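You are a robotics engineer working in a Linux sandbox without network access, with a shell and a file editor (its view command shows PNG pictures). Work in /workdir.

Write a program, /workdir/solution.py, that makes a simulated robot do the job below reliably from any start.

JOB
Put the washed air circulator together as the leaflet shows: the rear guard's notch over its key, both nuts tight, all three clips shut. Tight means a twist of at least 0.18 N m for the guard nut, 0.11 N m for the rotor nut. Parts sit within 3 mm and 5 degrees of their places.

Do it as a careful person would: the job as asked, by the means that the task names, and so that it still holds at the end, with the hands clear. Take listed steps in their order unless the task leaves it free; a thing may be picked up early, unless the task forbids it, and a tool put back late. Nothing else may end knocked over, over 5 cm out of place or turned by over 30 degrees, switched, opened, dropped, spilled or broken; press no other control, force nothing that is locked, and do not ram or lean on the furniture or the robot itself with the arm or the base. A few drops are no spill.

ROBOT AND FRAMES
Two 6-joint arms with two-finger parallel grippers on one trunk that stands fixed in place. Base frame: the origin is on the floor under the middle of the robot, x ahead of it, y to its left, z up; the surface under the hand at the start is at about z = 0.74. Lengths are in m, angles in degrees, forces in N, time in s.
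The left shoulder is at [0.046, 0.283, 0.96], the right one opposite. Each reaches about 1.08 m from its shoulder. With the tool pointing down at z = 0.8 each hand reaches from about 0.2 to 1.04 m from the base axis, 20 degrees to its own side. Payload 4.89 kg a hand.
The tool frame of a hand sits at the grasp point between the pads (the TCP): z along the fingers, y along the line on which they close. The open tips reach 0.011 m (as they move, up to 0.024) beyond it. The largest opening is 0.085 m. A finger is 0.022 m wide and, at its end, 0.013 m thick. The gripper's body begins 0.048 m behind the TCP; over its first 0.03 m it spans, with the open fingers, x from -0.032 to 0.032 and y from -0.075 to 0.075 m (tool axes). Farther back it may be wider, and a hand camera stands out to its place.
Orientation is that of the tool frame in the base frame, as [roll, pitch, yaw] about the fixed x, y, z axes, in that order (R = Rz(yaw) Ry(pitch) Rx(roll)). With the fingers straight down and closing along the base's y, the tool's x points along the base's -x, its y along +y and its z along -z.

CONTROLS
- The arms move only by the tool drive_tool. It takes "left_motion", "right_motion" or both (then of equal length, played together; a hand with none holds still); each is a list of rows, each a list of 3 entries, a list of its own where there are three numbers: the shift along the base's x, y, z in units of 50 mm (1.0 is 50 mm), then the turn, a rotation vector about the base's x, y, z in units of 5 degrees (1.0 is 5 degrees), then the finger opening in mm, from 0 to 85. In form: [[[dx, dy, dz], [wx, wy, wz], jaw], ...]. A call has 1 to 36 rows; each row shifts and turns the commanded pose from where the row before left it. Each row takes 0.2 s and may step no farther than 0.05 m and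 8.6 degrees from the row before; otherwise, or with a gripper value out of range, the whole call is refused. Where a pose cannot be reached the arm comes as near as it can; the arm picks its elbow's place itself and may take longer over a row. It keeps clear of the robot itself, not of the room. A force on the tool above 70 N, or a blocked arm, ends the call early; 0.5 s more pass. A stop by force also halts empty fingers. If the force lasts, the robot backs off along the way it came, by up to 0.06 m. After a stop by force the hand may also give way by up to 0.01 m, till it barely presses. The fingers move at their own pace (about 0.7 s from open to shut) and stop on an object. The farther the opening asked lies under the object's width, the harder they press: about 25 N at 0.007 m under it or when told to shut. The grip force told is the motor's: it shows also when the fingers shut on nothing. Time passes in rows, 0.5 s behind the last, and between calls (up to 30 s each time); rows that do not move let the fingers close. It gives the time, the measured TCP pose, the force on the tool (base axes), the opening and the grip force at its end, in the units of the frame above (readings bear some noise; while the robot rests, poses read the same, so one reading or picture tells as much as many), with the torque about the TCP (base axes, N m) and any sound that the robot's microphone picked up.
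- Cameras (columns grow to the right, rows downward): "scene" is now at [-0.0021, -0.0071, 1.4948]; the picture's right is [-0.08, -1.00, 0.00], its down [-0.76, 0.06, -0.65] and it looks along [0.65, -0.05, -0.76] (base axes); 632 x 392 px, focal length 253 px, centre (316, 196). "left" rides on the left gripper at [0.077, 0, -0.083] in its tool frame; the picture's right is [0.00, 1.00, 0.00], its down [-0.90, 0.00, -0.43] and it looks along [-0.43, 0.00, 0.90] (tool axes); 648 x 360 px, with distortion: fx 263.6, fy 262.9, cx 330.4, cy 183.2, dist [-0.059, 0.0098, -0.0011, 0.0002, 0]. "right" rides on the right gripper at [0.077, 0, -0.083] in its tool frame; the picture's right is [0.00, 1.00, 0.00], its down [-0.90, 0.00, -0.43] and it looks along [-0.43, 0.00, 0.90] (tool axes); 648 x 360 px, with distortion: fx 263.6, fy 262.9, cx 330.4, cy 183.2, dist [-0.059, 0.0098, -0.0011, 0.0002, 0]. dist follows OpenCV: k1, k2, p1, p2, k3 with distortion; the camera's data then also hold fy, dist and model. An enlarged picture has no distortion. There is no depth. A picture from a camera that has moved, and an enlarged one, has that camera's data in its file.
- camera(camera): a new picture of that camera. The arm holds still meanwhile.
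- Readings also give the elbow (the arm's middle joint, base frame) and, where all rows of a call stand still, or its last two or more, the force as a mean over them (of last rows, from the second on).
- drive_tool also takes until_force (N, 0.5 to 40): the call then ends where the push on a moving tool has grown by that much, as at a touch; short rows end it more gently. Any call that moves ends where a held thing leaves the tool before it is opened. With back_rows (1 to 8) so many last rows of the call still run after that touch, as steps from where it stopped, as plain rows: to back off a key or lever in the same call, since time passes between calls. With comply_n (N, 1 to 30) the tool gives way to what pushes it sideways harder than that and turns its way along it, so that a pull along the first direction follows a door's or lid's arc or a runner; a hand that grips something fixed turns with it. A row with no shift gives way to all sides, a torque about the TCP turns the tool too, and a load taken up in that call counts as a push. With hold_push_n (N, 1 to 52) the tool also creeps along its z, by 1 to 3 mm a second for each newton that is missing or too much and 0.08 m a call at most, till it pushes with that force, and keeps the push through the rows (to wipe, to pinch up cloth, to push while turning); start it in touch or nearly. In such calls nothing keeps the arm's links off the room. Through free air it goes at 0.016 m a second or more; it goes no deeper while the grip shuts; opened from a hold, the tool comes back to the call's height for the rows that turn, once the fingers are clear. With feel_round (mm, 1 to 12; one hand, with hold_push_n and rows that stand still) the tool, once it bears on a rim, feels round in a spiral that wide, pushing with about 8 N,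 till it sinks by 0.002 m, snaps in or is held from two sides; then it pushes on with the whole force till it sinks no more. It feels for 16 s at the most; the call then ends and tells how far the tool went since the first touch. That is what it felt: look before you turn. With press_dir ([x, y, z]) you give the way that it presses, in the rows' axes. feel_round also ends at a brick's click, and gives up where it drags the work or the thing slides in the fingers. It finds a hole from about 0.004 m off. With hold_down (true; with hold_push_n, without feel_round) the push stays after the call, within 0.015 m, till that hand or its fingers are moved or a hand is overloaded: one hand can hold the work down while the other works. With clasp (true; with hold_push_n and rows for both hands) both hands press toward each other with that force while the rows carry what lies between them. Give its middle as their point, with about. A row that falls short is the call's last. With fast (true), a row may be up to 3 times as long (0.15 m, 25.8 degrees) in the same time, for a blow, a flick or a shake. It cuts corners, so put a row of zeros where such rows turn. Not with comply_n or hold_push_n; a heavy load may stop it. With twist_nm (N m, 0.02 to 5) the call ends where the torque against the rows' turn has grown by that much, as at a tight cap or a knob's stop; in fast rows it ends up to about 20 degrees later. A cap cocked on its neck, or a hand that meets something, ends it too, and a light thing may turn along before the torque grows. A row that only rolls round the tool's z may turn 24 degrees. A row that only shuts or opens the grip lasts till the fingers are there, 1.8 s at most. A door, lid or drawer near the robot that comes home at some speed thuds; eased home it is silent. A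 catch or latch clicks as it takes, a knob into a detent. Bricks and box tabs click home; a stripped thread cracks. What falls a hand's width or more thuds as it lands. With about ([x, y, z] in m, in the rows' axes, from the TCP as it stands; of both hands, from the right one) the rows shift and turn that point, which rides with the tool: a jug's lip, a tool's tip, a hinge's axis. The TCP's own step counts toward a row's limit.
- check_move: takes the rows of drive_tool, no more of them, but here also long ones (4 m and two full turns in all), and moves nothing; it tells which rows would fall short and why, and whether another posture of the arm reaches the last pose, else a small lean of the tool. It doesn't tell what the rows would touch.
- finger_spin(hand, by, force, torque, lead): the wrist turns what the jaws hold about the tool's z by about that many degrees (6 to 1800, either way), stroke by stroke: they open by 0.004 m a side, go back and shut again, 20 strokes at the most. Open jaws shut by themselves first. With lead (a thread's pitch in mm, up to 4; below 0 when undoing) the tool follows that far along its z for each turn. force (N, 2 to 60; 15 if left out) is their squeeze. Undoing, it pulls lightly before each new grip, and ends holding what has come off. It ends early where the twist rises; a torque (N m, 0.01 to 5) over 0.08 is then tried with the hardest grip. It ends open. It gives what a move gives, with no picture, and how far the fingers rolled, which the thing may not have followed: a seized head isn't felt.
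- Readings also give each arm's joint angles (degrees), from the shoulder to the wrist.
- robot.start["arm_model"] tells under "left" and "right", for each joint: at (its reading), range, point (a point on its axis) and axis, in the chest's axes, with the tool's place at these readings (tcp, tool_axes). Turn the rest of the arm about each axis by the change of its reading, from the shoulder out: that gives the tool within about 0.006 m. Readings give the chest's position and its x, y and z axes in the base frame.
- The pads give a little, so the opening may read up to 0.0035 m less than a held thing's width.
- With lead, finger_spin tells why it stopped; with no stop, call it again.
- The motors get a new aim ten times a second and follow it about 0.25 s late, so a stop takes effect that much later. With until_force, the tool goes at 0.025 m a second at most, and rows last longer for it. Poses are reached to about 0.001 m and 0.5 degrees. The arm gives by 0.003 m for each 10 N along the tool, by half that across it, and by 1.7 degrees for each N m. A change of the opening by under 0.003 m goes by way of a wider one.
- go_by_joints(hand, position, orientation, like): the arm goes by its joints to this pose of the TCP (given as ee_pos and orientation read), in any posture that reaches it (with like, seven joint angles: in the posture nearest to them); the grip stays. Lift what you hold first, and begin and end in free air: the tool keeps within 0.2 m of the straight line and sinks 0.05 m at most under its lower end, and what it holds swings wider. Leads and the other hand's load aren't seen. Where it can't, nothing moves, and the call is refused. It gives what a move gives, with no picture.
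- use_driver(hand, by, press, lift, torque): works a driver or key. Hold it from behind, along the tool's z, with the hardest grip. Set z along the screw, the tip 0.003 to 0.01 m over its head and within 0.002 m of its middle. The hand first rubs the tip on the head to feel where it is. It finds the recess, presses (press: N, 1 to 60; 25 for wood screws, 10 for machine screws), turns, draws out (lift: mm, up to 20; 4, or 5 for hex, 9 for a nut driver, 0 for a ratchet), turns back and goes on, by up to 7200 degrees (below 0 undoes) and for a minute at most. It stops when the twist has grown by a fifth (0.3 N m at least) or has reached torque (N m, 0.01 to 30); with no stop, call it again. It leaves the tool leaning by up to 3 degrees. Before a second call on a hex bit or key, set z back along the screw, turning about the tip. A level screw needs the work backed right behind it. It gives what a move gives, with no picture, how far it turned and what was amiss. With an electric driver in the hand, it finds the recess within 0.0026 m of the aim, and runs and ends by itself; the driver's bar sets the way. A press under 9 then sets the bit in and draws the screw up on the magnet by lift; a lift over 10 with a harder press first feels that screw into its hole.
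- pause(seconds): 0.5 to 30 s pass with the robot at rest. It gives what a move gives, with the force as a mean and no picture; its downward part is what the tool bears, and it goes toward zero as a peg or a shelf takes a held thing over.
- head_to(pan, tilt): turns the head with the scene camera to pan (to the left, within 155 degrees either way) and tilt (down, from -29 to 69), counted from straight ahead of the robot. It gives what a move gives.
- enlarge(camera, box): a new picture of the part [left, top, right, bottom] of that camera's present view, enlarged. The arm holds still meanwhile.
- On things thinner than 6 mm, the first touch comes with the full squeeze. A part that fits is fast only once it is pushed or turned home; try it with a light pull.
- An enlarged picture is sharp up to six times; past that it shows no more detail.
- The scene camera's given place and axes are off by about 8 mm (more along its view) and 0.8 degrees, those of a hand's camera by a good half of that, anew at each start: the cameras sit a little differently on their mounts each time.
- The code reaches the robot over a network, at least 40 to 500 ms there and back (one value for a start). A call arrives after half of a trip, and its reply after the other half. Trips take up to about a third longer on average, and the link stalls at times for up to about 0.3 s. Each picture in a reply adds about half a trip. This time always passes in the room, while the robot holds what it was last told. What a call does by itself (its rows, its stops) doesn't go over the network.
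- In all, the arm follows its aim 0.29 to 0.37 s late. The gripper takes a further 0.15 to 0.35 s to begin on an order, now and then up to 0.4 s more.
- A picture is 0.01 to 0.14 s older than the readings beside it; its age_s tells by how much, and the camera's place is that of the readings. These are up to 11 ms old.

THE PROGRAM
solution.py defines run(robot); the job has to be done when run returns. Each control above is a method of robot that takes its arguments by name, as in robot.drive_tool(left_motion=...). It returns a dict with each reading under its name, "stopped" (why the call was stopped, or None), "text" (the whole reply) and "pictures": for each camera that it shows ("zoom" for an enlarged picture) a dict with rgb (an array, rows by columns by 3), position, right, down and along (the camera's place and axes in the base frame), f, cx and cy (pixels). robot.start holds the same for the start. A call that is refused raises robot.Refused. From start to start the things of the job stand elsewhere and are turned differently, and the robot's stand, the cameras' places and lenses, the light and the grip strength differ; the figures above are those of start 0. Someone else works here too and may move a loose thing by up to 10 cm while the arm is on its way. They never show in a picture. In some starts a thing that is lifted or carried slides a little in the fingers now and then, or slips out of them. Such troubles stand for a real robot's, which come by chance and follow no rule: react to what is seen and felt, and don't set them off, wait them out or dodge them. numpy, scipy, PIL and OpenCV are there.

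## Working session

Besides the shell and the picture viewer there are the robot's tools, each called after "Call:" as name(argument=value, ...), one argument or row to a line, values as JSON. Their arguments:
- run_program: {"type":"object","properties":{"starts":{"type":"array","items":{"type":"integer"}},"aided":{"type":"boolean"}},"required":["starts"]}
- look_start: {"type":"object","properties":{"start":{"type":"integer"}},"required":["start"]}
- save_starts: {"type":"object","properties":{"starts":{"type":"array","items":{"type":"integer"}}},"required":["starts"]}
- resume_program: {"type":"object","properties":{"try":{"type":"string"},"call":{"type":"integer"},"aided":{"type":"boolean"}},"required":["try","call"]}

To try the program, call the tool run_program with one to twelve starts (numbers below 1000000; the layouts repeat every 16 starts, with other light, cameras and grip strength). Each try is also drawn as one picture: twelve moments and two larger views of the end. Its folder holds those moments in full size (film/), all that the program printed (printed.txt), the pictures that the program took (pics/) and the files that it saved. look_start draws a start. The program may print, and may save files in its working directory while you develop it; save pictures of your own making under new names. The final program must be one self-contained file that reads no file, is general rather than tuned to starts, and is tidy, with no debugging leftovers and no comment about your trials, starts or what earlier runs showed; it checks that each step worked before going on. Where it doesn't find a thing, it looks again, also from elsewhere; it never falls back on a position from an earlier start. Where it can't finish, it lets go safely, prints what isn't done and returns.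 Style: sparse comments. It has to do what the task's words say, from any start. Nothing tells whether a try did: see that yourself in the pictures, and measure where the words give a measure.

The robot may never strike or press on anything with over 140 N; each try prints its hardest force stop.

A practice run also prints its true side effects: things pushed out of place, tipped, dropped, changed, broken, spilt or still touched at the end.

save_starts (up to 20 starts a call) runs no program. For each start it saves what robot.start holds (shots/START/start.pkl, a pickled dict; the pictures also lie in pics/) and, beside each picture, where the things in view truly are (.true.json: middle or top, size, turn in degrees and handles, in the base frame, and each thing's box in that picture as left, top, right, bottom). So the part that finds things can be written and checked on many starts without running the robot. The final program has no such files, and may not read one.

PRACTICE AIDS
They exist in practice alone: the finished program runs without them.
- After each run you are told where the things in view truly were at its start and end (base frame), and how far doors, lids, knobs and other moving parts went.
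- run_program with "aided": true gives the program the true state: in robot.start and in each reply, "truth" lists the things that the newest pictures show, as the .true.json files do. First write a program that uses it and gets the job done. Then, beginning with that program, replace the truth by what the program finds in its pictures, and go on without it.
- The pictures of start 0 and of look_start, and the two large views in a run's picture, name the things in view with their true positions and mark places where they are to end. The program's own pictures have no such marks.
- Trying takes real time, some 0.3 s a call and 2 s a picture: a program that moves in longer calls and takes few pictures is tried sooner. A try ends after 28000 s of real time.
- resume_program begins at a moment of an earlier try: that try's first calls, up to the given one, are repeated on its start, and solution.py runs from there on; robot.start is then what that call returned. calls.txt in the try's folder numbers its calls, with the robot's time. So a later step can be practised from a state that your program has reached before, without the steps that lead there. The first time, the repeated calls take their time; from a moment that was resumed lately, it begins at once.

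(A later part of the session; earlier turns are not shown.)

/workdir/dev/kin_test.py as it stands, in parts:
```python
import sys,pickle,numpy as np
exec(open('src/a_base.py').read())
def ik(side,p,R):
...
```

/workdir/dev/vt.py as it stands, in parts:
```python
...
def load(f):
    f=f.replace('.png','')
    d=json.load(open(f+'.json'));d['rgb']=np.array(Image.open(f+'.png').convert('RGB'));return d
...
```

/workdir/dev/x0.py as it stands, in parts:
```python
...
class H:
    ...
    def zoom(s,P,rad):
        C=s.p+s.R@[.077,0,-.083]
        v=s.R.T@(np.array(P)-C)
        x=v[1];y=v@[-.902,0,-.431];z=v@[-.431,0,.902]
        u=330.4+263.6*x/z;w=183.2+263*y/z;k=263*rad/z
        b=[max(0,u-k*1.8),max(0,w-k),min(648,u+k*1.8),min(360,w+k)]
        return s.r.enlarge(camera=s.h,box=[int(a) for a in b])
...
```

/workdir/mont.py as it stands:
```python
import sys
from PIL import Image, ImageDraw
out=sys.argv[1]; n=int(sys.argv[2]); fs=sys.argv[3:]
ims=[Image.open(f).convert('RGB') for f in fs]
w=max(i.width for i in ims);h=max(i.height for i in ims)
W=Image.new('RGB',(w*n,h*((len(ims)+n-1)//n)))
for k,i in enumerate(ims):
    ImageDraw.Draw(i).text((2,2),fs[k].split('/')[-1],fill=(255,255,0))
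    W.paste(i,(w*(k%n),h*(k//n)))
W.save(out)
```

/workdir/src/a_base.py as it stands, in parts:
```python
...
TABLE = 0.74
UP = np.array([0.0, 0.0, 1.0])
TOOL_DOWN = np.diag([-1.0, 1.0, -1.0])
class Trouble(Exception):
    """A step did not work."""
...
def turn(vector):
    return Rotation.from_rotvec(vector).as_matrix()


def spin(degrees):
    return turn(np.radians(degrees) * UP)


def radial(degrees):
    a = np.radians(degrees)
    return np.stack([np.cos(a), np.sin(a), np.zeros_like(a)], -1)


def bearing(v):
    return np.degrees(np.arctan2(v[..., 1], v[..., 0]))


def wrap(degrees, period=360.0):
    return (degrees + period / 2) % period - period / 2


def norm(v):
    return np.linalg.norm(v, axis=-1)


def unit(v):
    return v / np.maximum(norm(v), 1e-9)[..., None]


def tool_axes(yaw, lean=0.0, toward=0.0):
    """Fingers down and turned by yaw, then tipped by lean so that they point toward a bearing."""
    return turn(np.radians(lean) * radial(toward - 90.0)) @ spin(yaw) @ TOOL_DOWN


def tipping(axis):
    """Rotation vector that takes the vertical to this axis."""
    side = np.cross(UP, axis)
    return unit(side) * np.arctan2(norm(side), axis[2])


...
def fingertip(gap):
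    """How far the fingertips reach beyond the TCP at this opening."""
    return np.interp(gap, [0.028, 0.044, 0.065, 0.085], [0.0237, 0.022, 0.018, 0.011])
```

View /workdir/pics/m.png

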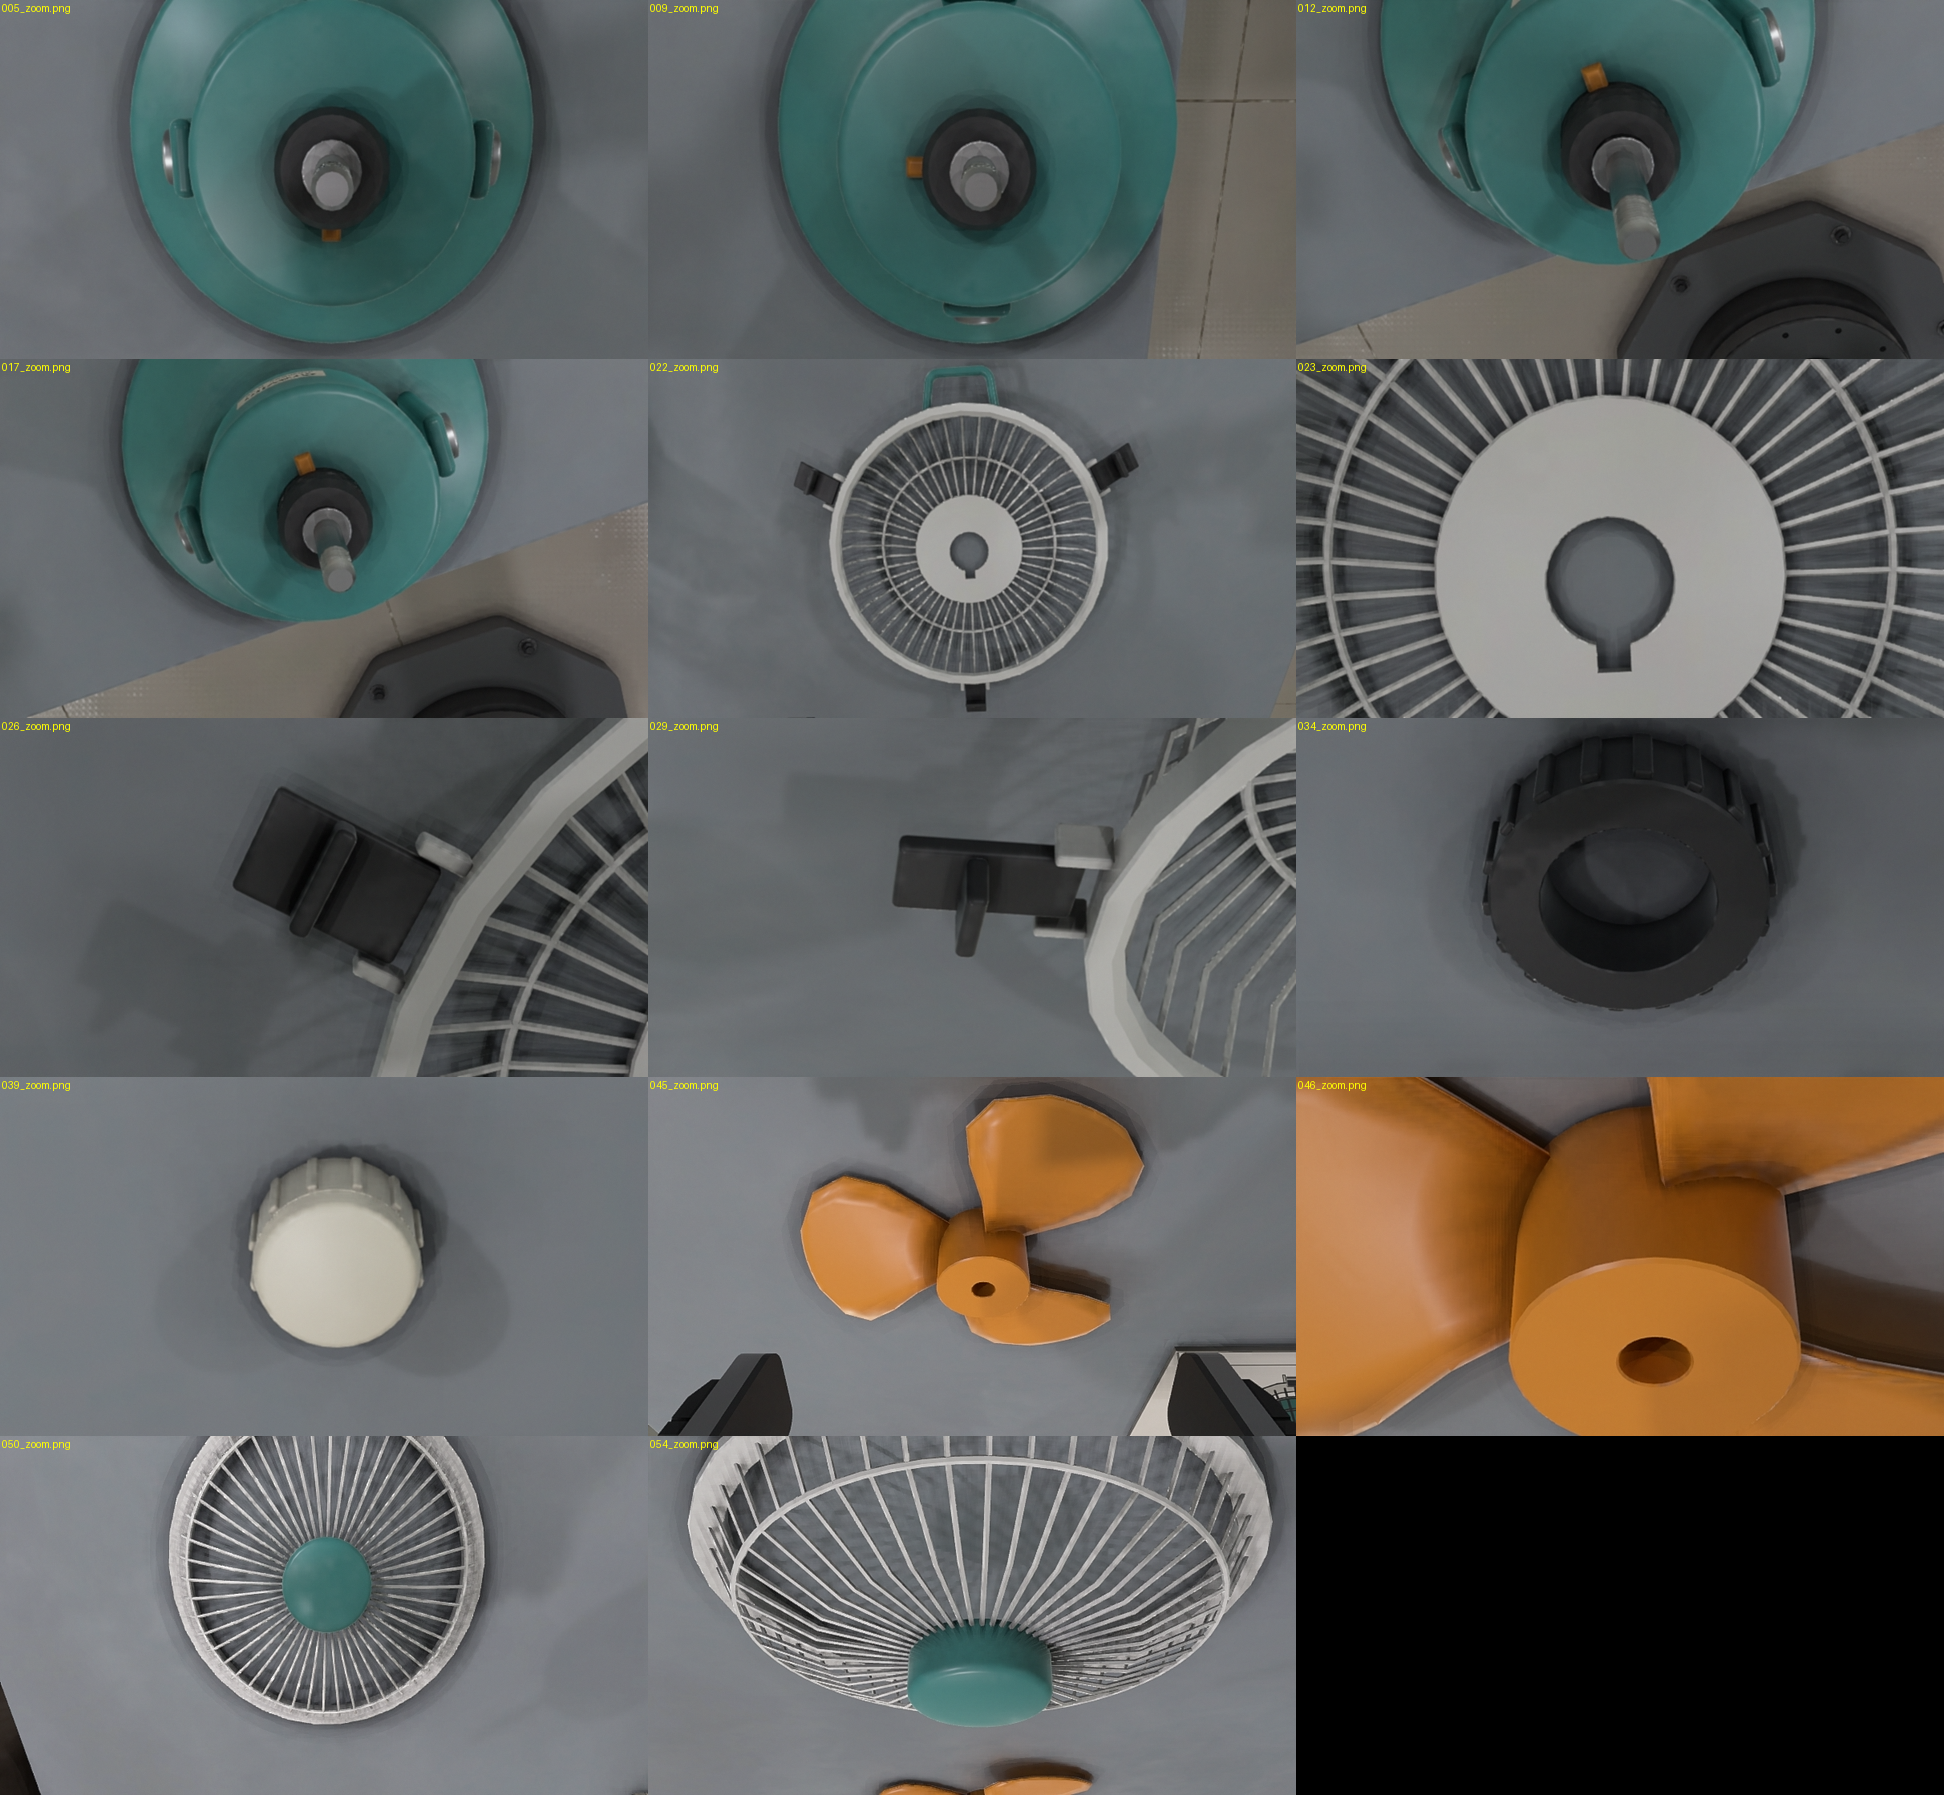

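```bash
cd /workdir && python3 - <<'E'
s=open('src/a_base.py').read()
s=s.replace("""def spin(degrees):
    return turn(np.radians(degrees) * UP)
""","""def spin(degrees):
    return turn(np.multiply.outer(np.radians(degrees), UP))
""")
s=s.replace("""    return turn(np.radians(lean) * radial(toward - 90.0)) @ spin(yaw) @ TOOL_DOWN
""","""    yaw, lean, toward = np.broadcast_arrays(yaw, lean, toward)
    return turn(np.radians(lean)[..., None] * radial(toward - 90.0)) @ spin(yaw) @ TOOL_DOWN
""")
s=s.replace("""def tool_axes(""","""def dot(a, b):
    return (a * b).sum(-1)


def grid(*axes):
    return np.array(list(itertools.product(*axes)), float).T


def tool_axes(""")
open('src/a_base.py','w').write(s)
E
cat > src/c_arm.py <<'E'
# ---------------------------------------------------------------- arms

def finger_balls(gap):
    tip, half = fingertip(gap), gap / 2
    balls = [(x, half + 0.0065, tip - z, 0.007) for x in (-0.005, 0.005) for z in (0.007, 0.018, 0.03)]
    balls += [(0.0, half + 0.014, tip - 0.045, 0.016), (0.0, half / 2 + 0.025, tip - 0.06, 0.018)]
    return np.array(balls + [(x, -y, z, r) for x, y, z, r in balls])


HAND_BALLS = np.array(
    [(x, y, -0.066, 0.02) for x in (-0.014, 0.014) for y in (-0.055, -0.025, 0.0, 0.025, 0.055)]
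    + [(0.0, 0.0, -z, 0.043) for z in (0.1, 0.135, 0.17, 0.21, 0.26)]
    + [(0.082, 0.0, -0.094, 0.03), (0.055, 0.0, -0.125, 0.025)])


class Arm:
    """One arm: readings, reach, clearance and guarded moves."""

    def __init__(self, robot, name, room):
        self.robot, self.name, self.room = robot, name, room
        self.side = 1 if name == "left" else -1
        start = robot.start
        self.base = np.add(start["chest position"], start["arm_model"][name]["point"][0])
        self.load = None
        self.read(start)
        self.jaw = min(85.0, 1000 * self.gap)
        self.camera = Camera(self, start["pictures"][name])

    def read(self, reply):
        self.p = np.array(reply[self.name + "_ee_pos"], float)
        self.R = Rotation.from_euler("xyz", reply[self.name + "_orientation"], degrees=True).as_matrix()
        self.gap = reply[self.name + "_finger_gap"]
        self.force = np.array(reply.get(self.name + "_mean force", reply[self.name + "_force"]), float)
        self.torque = np.array(reply[self.name + "_ft_torque"], float)
        self.stopped = reply["stopped"]
        self.heard = str(reply.get("heard") or "")
        return reply

    def heading(self, point):
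        d = point - self.base
        return bearing(d) + self.side * np.degrees(np.arcsin(np.clip(0.1333 / norm(d[..., :2]), -1, 1)))

    def posture(self, p, R):
        """Spare reach, wrist roll, and balls (centres, radii) round the forearm and wrist."""
        z = R[..., 2]
        wrist = p - 0.242 * z
        heading = self.heading(wrist)
        ahead, out = radial(heading), self.side * radial(heading + 90.0)
        link = unit(np.cross(z, out * self.side))
        knuckle = wrist - 0.0997 * link
        end = knuckle + 0.1333 * out
        span = end - self.base
        length = norm(span)
        rise = np.arctan2(span[..., 2], dot(span, ahead))
        rise = rise + np.arccos(np.clip((length ** 2 + 0.425 ** 2 - 0.392 ** 2) / (0.85 * length), -1, 1))
        elbow = self.base + 0.425 * (ahead * np.cos(rise)[..., None] + UP * np.sin(rise)[..., None])
        roll = np.degrees(np.arctan2(dot(np.cross(link, R[..., 0]), z), -dot(link, R[..., 0])))
        balls = [end + (elbow - end) * t for t in np.linspace(0, 0.9, 7)]
        balls += [end + 0.025 * out, end - 0.06 * out, knuckle - 0.025 * link, knuckle + 0.04 * link]
        return 0.817 - length, roll, np.stack(balls, -2), np.full(len(balls), 0.048)

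    def clearance(self, p, R, gap=None, touching=(), with_load=True):
        """Least distance to the room. Fingers and load may touch the table and the things named."""
        _, _, centres, radii = self.posture(p, R)

        def placed(balls):
            return p[..., None, :] + np.einsum("...ij,nj->...ni", R, balls[:, :3])

        skip = [self.load] if self.load else []
        least = self.room.clearance(np.concatenate([centres, placed(HAND_BALLS)], -2),
                                    np.r_[radii, HAND_BALLS[:, 3]], skip)
        front = finger_balls(self.gap if gap is None else gap)
        if self.load and with_load:
            front = np.vstack([front, self.load.balls_in_hand()])
        near = self.room.clearance(placed(front), front[:, 3], skip + list(touching), table=not touching)
        return np.minimum(least, near)

    def cost(self, p, R, need=0.004, **kwargs):
        """How awkward these poses are; infinite where out of reach or too near to something."""
        spare, roll, _, _ = self.posture(p, R)
        room = self.clearance(p, R, **kwargs)
        cost = 1500 * np.maximum(0.03 - spare, 0) + 800 * np.maximum(0.025 - room, 0)
        cost = cost + 0.02 * abs(roll) + 0.5 * np.maximum(abs(roll) - 150, 0)
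        return np.where((spare > 0.004) & (abs(roll) < 168) & (room > need), cost, np.inf)

    def _angles(self, p, R):
        """Lean as a rotation vector, and yaw unwrapped to suit the wrist's roll."""
        lean = tipping(-R[:, 2])
        yaw = bearing(-(turn(-lean) @ R)[:, 0])
        about = self.heading(p - 0.242 * R[:, 2]) + self.posture(p, R)[1]
        return lean, about + wrap(yaw - about)

    def line(self, start, goal, step=0.04, ease=False):
        (p0, R0), (p1, R1) = start, goal
        (lean0, yaw0), (lean1, yaw1) = self._angles(p0, R0), self._angles(p1, R1)
        swing = abs(yaw1 - yaw0) + np.degrees(norm(lean1 - lean0))
        rows = max(norm(p1 - p0) / step, swing / 8.0, 1e-3)
        n = int(np.ceil(rows * (1.3 if ease and rows > 1 else 1.0)))
        t = np.arange(1, n + 1) / n
        if ease:
            t = t - 0.28 * np.sin(2 * np.pi * t) / (2 * np.pi)
        axes = turn(lean0 + np.outer(t, lean1 - lean0)) @ spin(yaw0 + t * (yaw1 - yaw0)) @ TOOL_DOWN
        return p0 + np.outer(t, p1 - p0), axes

    def _rows(self, points, axes):
        shifts = np.diff(np.vstack([self.p, points]), axis=0) / 0.05
        before = np.concatenate([self.R[None], axes[:-1]])
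        turns = Rotation.from_matrix(axes @ before.transpose(0, 2, 1)).as_rotvec(degrees=True) / 5
        return [[s.tolist(), w.tolist(), self.jaw] for s, w in zip(shifts, turns)]

    def still(self, rows):
        return [[[0, 0, 0], [0, 0, 0], self.jaw]] * rows

    def drive(self, rows, **options):
        heard = ""
        for i in range(0, len(rows), 36):
            self.read(self.robot.drive_tool(**{self.name + "_motion": rows[i:i + 36]}, **options))
            heard += self.heard
            if self.stopped:
                break
        self.heard = heard
        return not self.stopped

    def follow(self, points, axes, settle=0, **options):
        return self.drive(self._rows(points, axes) + self.still(settle), **options)

    def move(self, p, R=None, step=0.03, settle=0, **options):
        """Straight move; False if something stopped it."""
        goal = (np.array(p, float), self.R if R is None else R)
        return self.follow(*self.line((self.p, self.R), goal, step, not options), settle, **options)

    def move_exactly(self, p, R):
        for _ in range(3):
            self.move(p, R, step=0.015, settle=1)
            if norm((self.p - p)[:2]) < 0.0005:
                break

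    def grip(self, jaw):
        self.jaw = float(jaw)
        self.drive(self.still(1))

    def _raised(self, p, R, height):
        via = np.array([p[0], p[1], max(p[2], height)])
        while self.posture(via, R)[0] < 0.01 and norm(via - self.base) > 0.4:
            via = via - 0.005 * radial(bearing(via - self.base))
        return via if via[2] > p[2] else p, R

    def route(self, p, R):
        """The lowest way to this pose that keeps clear of the room."""
        start, goal = (self.p, self.R), (p, R)
        need = min(0.02, self.clearance(*start) - 0.002, self.clearance(*goal) - 0.002)
        heights = np.arange(TABLE + 0.1, TABLE + 0.52, 0.04)
        ways = [[start, goal]]
        ways += [[start, self._raised(*start, h), self._raised(*goal, h), goal] for h in heights]
        for h in heights:
            backed = [(q - 0.08 * A[:, 2] if A[2, 2] < -0.1 else q, A) for q, A in (start, goal)]
            ways.append([start, backed[0], *(self._raised(*b, h) for b in backed), backed[1], goal])
        for way in ways:
            legs = [(a, b) for a, b in zip(way, way[1:]) if a[0] is not b[0] or a[1] is not b[1]]
            if not legs:
                return []
            points, axes = map(np.concatenate, zip(*(self.line(a, b, 0.015) for a, b in legs)))
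            spare, roll, _, _ = self.posture(points, axes)
            least = min(0.002, self.posture(*start)[0] - 0.001)
            if spare.min() > least and abs(np.diff(roll, prepend=roll[0])).max() < 90:
                if self.clearance(points, axes).min() >= need:
                    return legs
        raise Trouble(f"no clear way for the {self.name} arm")

    def travel(self, p, R, jaw=None, settle=1):
        if jaw is not None:
            self.jaw = float(jaw)
        legs = self.route(np.array(p, float), R)
        if legs:
            step = 0.025 if self.load else 0.045
            points, axes = map(np.concatenate, zip(*(self.line(a, b, step, True) for a, b in legs)))
            if not self.follow(points, axes, settle):
                raise Trouble(f"the {self.name} arm was stopped: {self.stopped}")

    def park(self):
        p = self.base + [0.36, 0.0, TABLE + 0.44 - self.base[2]]
        if norm(self.p - p) > 0.02:
            self.travel(p, tool_axes(0.0), jaw=85, settle=0)

    def sight(self, target, spot, yaws=range(-150, 151, 30), leans=range(0, 56, 5), ways=(-60, -30, 0, 30, 60)):
        """Cheapest pose that brings the target to this spot of the tool frame, with its cost."""
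        yaw, lean, toward = grid(yaws, leans, ways)
        heading = self.heading(target)
        R = tool_axes(heading + yaw, lean, heading + toward)
        p = target - R @ spot
        cost = self.cost(p, R, need=0.015) + lean + 0.03 * abs(yaw) + 0.01 * abs(toward)
        best = cost.argmin()
        return cost[best], p[best], R[best]
E
cat > dev/collect_tail.py <<'E'
import pickle
class Camera:
    def __init__(s,arm,pic):
        s.arm=arm;s.pic=pic
        A=np.array([pic['right'],pic['down'],pic['along']]).T
        s.mR=arm.R.T@A;s.mp=arm.R.T@(np.array(pic['position'])-arm.p)
    def box(s,c,r,z0,z1):
        a=s.arm;P=np.vstack([c+r*radial(np.arange(0,360,20.))+UP*z for z in (z0,z1)])
        q=((P-a.p)@a.R-s.mp)@s.mR;n=q[:,:2]/q[:,2:];k=s.pic['dist'];r2=(n*n).sum(1,keepdims=True)
        uv=n*(1+k[0]*r2+k[1]*r2*r2)*s.pic['f']+[s.pic['cx'],s.pic['cy']]
        lo=np.clip(uv.min(0),0,[648,360]);hi=np.clip(uv.max(0),0,[648,360])
        return [int(v) for v in (*lo,*hi)]
class Room:
    def __init__(s):s.cyl=[];s.leaf=None
    def clearance(s,c,r,skip,table=True):
        d=c[...,2]-TABLE
        for x,y,rad,h in s.cyl:
            d=np.minimum(d,np.hypot(np.maximum(np.hypot(c[...,0]-x,c[...,1]-y)-rad,0),np.maximum(c[...,2]-TABLE-h,0)))
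        if s.leaf is not None:
            q=(c-[*s.leaf[:2],TABLE])@spin(s.leaf[2])
            f=-(q[...,1]+.0965)*.863+q[...,2]*.505
            d=np.minimum(d,np.max([f,abs(q[...,0])-.21,q[...,1]-.0965,q[...,2]-.265],0))
        return (d-r).min(-1)
def run(robot):
    room=Room();arms=[Arm(robot,n,room) for n in ('left','right')]
    T={};log=[]
    def keep(a,r,tag):
        for t in r['truth']:T[t['name']]=t
        pic=r['pictures'].get('zoom') if 'zoom' in r['pictures'] else r['pictures'][a.name]
        log.append(dict(arm=a.name,tag=tag,pic={k:v for k,v in pic.items()},p=a.p,R=a.R,gap=a.gap,truth=r['truth']))
    for a in arms:keep(a,robot.start,'start')
    for a in arms:a.move([a.p[0],a.p[1],1.16])
    for x,y,z,lean in ((.48,.25,1.25,0),(.64,.16,1.25,10),(.80,.25,1.2,20)):
        for a in arms:
            a.travel([x,y*a.side,z],tool_axes(0,lean,0));keep(a,robot.camera(camera=a.name),'survey')
    for a in arms:a.park()
    for n,t in T.items():
        if n=='leaflet':room.leaf=(*t['centre'][:2],t['yaw'])
        elif 'clip' not in n and 'size' in t:room.cyl.append((*t['centre'][:2],max(t['size'][:2])/2+.01,t['size'][2]))
    print('leaf',room.leaf)
    def pos(n):return np.array([*T[n]['centre'][:2],TABLE])
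    for a in arms:
        m=pos('circulator motor');spot=np.array([0,0,.12]);tg=m+UP*.125
        c0=a.sight(tg,spot,yaws=[0])[0];print(a.name,'motor cost',c0)
        if c0<90:
            for kw in (dict(yaws=[0]),dict(yaws=[-100]),dict(yaws=[-30],leans=range(25,56,5),ways=[-60,-45,-30]),dict(yaws=[30],leans=range(25,56,5),ways=[60,45,30]),dict(yaws=[100])):
                c,p,R=a.sight(tg,spot,**kw)
                if np.isfinite(c):
                    a.travel(p,R);keep(a,robot.enlarge(camera=a.name,box=a.camera.box(m,.085,0,.11)),'motor')
        for n,h,r,spot in (('rear wire guard',.03,.135,(.01,0,.2)),('guard nut',.01,.04,(0,0,.09)),('rotor nut',.01,.035,(0,0,.09)),('rotor',.02,.085,(0,0,.11)),('front wire guard',.05,.105,(.005,0,.13))):
            if n not in T:print('missing',n);continue
            cs=[b.sight(pos(n)+UP*h,np.array(spot)) for b in arms]
            c,p,R=cs[arms.index(a)]
            if np.isfinite(c) and c<=min(x[0] for x in cs):
                a.travel(p,R);keep(a,robot.camera(camera=a.name),n+' wide');keep(a,robot.enlarge(camera=a.name,box=a.camera.box(pos(n),r,0,h)),n)
                print(a.name,n,round(c),np.round(a.p-p,4))
        a.park()
    pickle.dump(dict(log=log,T=T,start={k:v for k,v in robot.start.items() if k!='pictures'}),open('data.pkl','wb'))
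E
cat src/a_base.py src/c_arm.py dev/collect_tail.py > solution.py; python3 -c "
import json
for s in range(16):
  for c in ('scene','left','right'):
    for t in json.load(open(f'shots/{s}/pics/000_{c}.true.json')):
      if t['name']=='leaflet':print(s,c,t['centre'],t['yaw'])"
```

```text
Traceback (most recent call last):
  File "<string>", line 6, in <module>
    if t['name']=='leaflet':print(s,c,t['centre'],t['yaw'])
       ~^^^^^^^^
TypeError: string indices must be integers, not 'str'
```

Call:
run_program(
  starts=[0,1],
  aided=true,
)

```text
start 0: the program ran to its end; ended at 92 s after 53 calls; force stops 0; side effects: none; picture: runs/016_start0/film.png
truly, at the start (base frame, m): circulator motor middle [0.736, -0.174, 0.824], turned -160.0 degrees; rear wire guard middle [0.466, -0.124, 0.761], turned -14.0 degrees; rotor middle [0.948, 0.027, 0.754], turned 51.0 degrees; front wire guard middle [1.011, -0.184, 0.769], turned 89.0 degrees; guard nut middle [0.807, 0.096, 0.748], turned -70.0 degrees; rotor nut middle [0.786, 0.001, 0.751], turned 145.0 degrees; leaflet middle [0.795, 0.26, 0.873], turned 0.0 degrees; lower guard clip middle [0.437, -0.237, 0.777], turned to -0.0 degrees (shut 90.0, open 0.0); right guard clip middle [0.567, -0.104, 0.777], turned to -0.0 degrees (shut 90.0, open 0.0); left guard clip middle [0.386, -0.058, 0.777], turned to -0.0 degrees (shut 90.0, open 0.0)
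truly, at the end (base frame, m): circulator motor middle [0.736, -0.174, 0.824], turned -160.0 degrees; rear wire guard middle [0.466, -0.124, 0.761], turned -14.0 degrees; rotor middle [0.948, 0.027, 0.754], turned 51.0 degrees; front wire guard middle [1.011, -0.184, 0.769], turned 89.0 degrees; guard nut middle [0.807, 0.096, 0.748], turned -70.0 degrees; rotor nut middle [0.786, 0.001, 0.751], turned 145.0 degrees; lower guard clip middle [0.437, -0.237, 0.777], turned to -0.0 degrees (shut 90.0, open 0.0)
truly, parts that move: lower guard clip turns from 90 (shut) to 0 (open) degrees: -0 at the start, -0 to -0 on the way, -0 at the end; right guard clip turns from 90 (shut) to 0 (open) degrees: -0 at the start, -0 to -0 on the way, -0 at the end; left guard clip turns from 90 (shut) to 0 (open) degrees: -0 at the start, -0 to -0 on the way, -0 at the end
leaf (0.795, 0.26, 0.0)
left motor cost 10.0
left guard nut 0 [ 0.0012 -0.0003  0.0005]
left rotor 15 [ 0.001  -0.0016 -0.0002]
right motor cost 6.361109362927034e-17
right rear wire guard 0 [0.0001 0.0005 0.001 ]
right rotor nut 0 [-0.0001 -0.0006 -0.0001]
right front wire guard 20 [0.0007 0.0001 0.0002]

start 1: the program ran to its end; ended at 106 s after 56 calls; force stops 0; side effects: none; picture: runs/016_start1/film.png
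truly, at the start (base frame, m): circulator motor middle [0.746, 0.141, 0.824], turned 127.0 degrees; rear wire guard middle [0.898, 0.36, 0.761], turned -93.0 degrees; rotor middle [0.929, -0.164, 0.754], turned -90.0 degrees; front wire guard middle [0.73, -0.098, 0.769], turned -17.0 degrees; guard nut middle [0.914, 0.08, 0.748], turned 2.0 degrees; rotor nut middle [0.926, -0.061, 0.751], turned -78.0 degrees; lower guard clip middle [0.781, 0.366, 0.777], turned to -0.0 degrees (shut 90.0, open 0.0)
truly, at the end (base frame, m): circulator motor middle [0.746, 0.141, 0.824], turned 127.0 degrees; rear wire guard middle [0.898, 0.36, 0.761], turned -93.0 degrees; rotor middle [0.929, -0.164, 0.754], turned -90.0 degrees; front wire guard middle [0.73, -0.098, 0.769], turned -17.0 degrees; guard nut middle [0.914, 0.08, 0.748], turned 2.0 degrees; rotor nut middle [0.926, -0.061, 0.751], turned -78.0 degrees
truly, parts that move: lower guard clip turns from 90 (shut) to 0 (open) degrees: -0 at the start, -0 to -0 on the way, -0 at the end; right guard clip turns from 90 (shut) to 0 (open) degrees: -0 at the start, -0 to -0 on the way, -0 at the end; left guard clip turns from 90 (shut) to 0 (open) degrees: -0 at the start, -0 to -0 on the way, -0 at the end
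leaf None
left motor cost 1.2722218725854067e-16
left rear wire guard 0 [-0.0006 -0.0001 -0.0003]
left guard nut 16 [ 0.0006 -0.0008 -0.0006]
left front wire guard 0 [ 0.0006  0.0007 -0.0006]
right motor cost 7.004032038170248
right rotor nut 10 [-0.0001 -0.001  -0.0001]
right rotor 5 [0.001  0.0007 0.    ]
right front wire guard 0 [-0.0016 -0.0005  0.0004]
```

```bash
cd /workdir; python3 mont.py pics/m.png 4 $(ls runs/016_start0/pics/*.png | grep -v 000_ | head -n 28); python3 -c "
from PIL import Image
import glob
print([Image.open(f).size for f in sorted(glob.glob('runs/016_start0/pics/*zoom.png'))])"; ls -la runs/016_start0
```

```text
[(648, 359), (648, 359), (648, 359), (648, 359), (648, 359), (648, 359), (648, 359), (648, 359), (648, 359), (648, 359), (648, 359), (648, 359), (648, 359), (648, 359), (648, 359)]
total 20772
drwxr-xr-x  4 agent agent     4096 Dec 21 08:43 .
drwxr-xr-x 18 agent agent     4096 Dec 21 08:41 ..
-rw-r--r--  1 agent agent     1007 Jan  1  1970 calls.txt
-rw-r--r--  1 agent agent 19620411 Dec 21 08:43 data.pkl
drwxr-xr-x  2 agent agent     4096 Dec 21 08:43 film
-rw-r--r--  1 agent agent  1602641 Jan  1  1970 film.png
drwxr-xr-x  2 agent agent     4096 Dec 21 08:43 pics
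-rw-r--r--  1 agent agent      307 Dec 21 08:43 printed.txt
-rw-r--r--  1 agent agent    14940 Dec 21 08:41 solution.py
```

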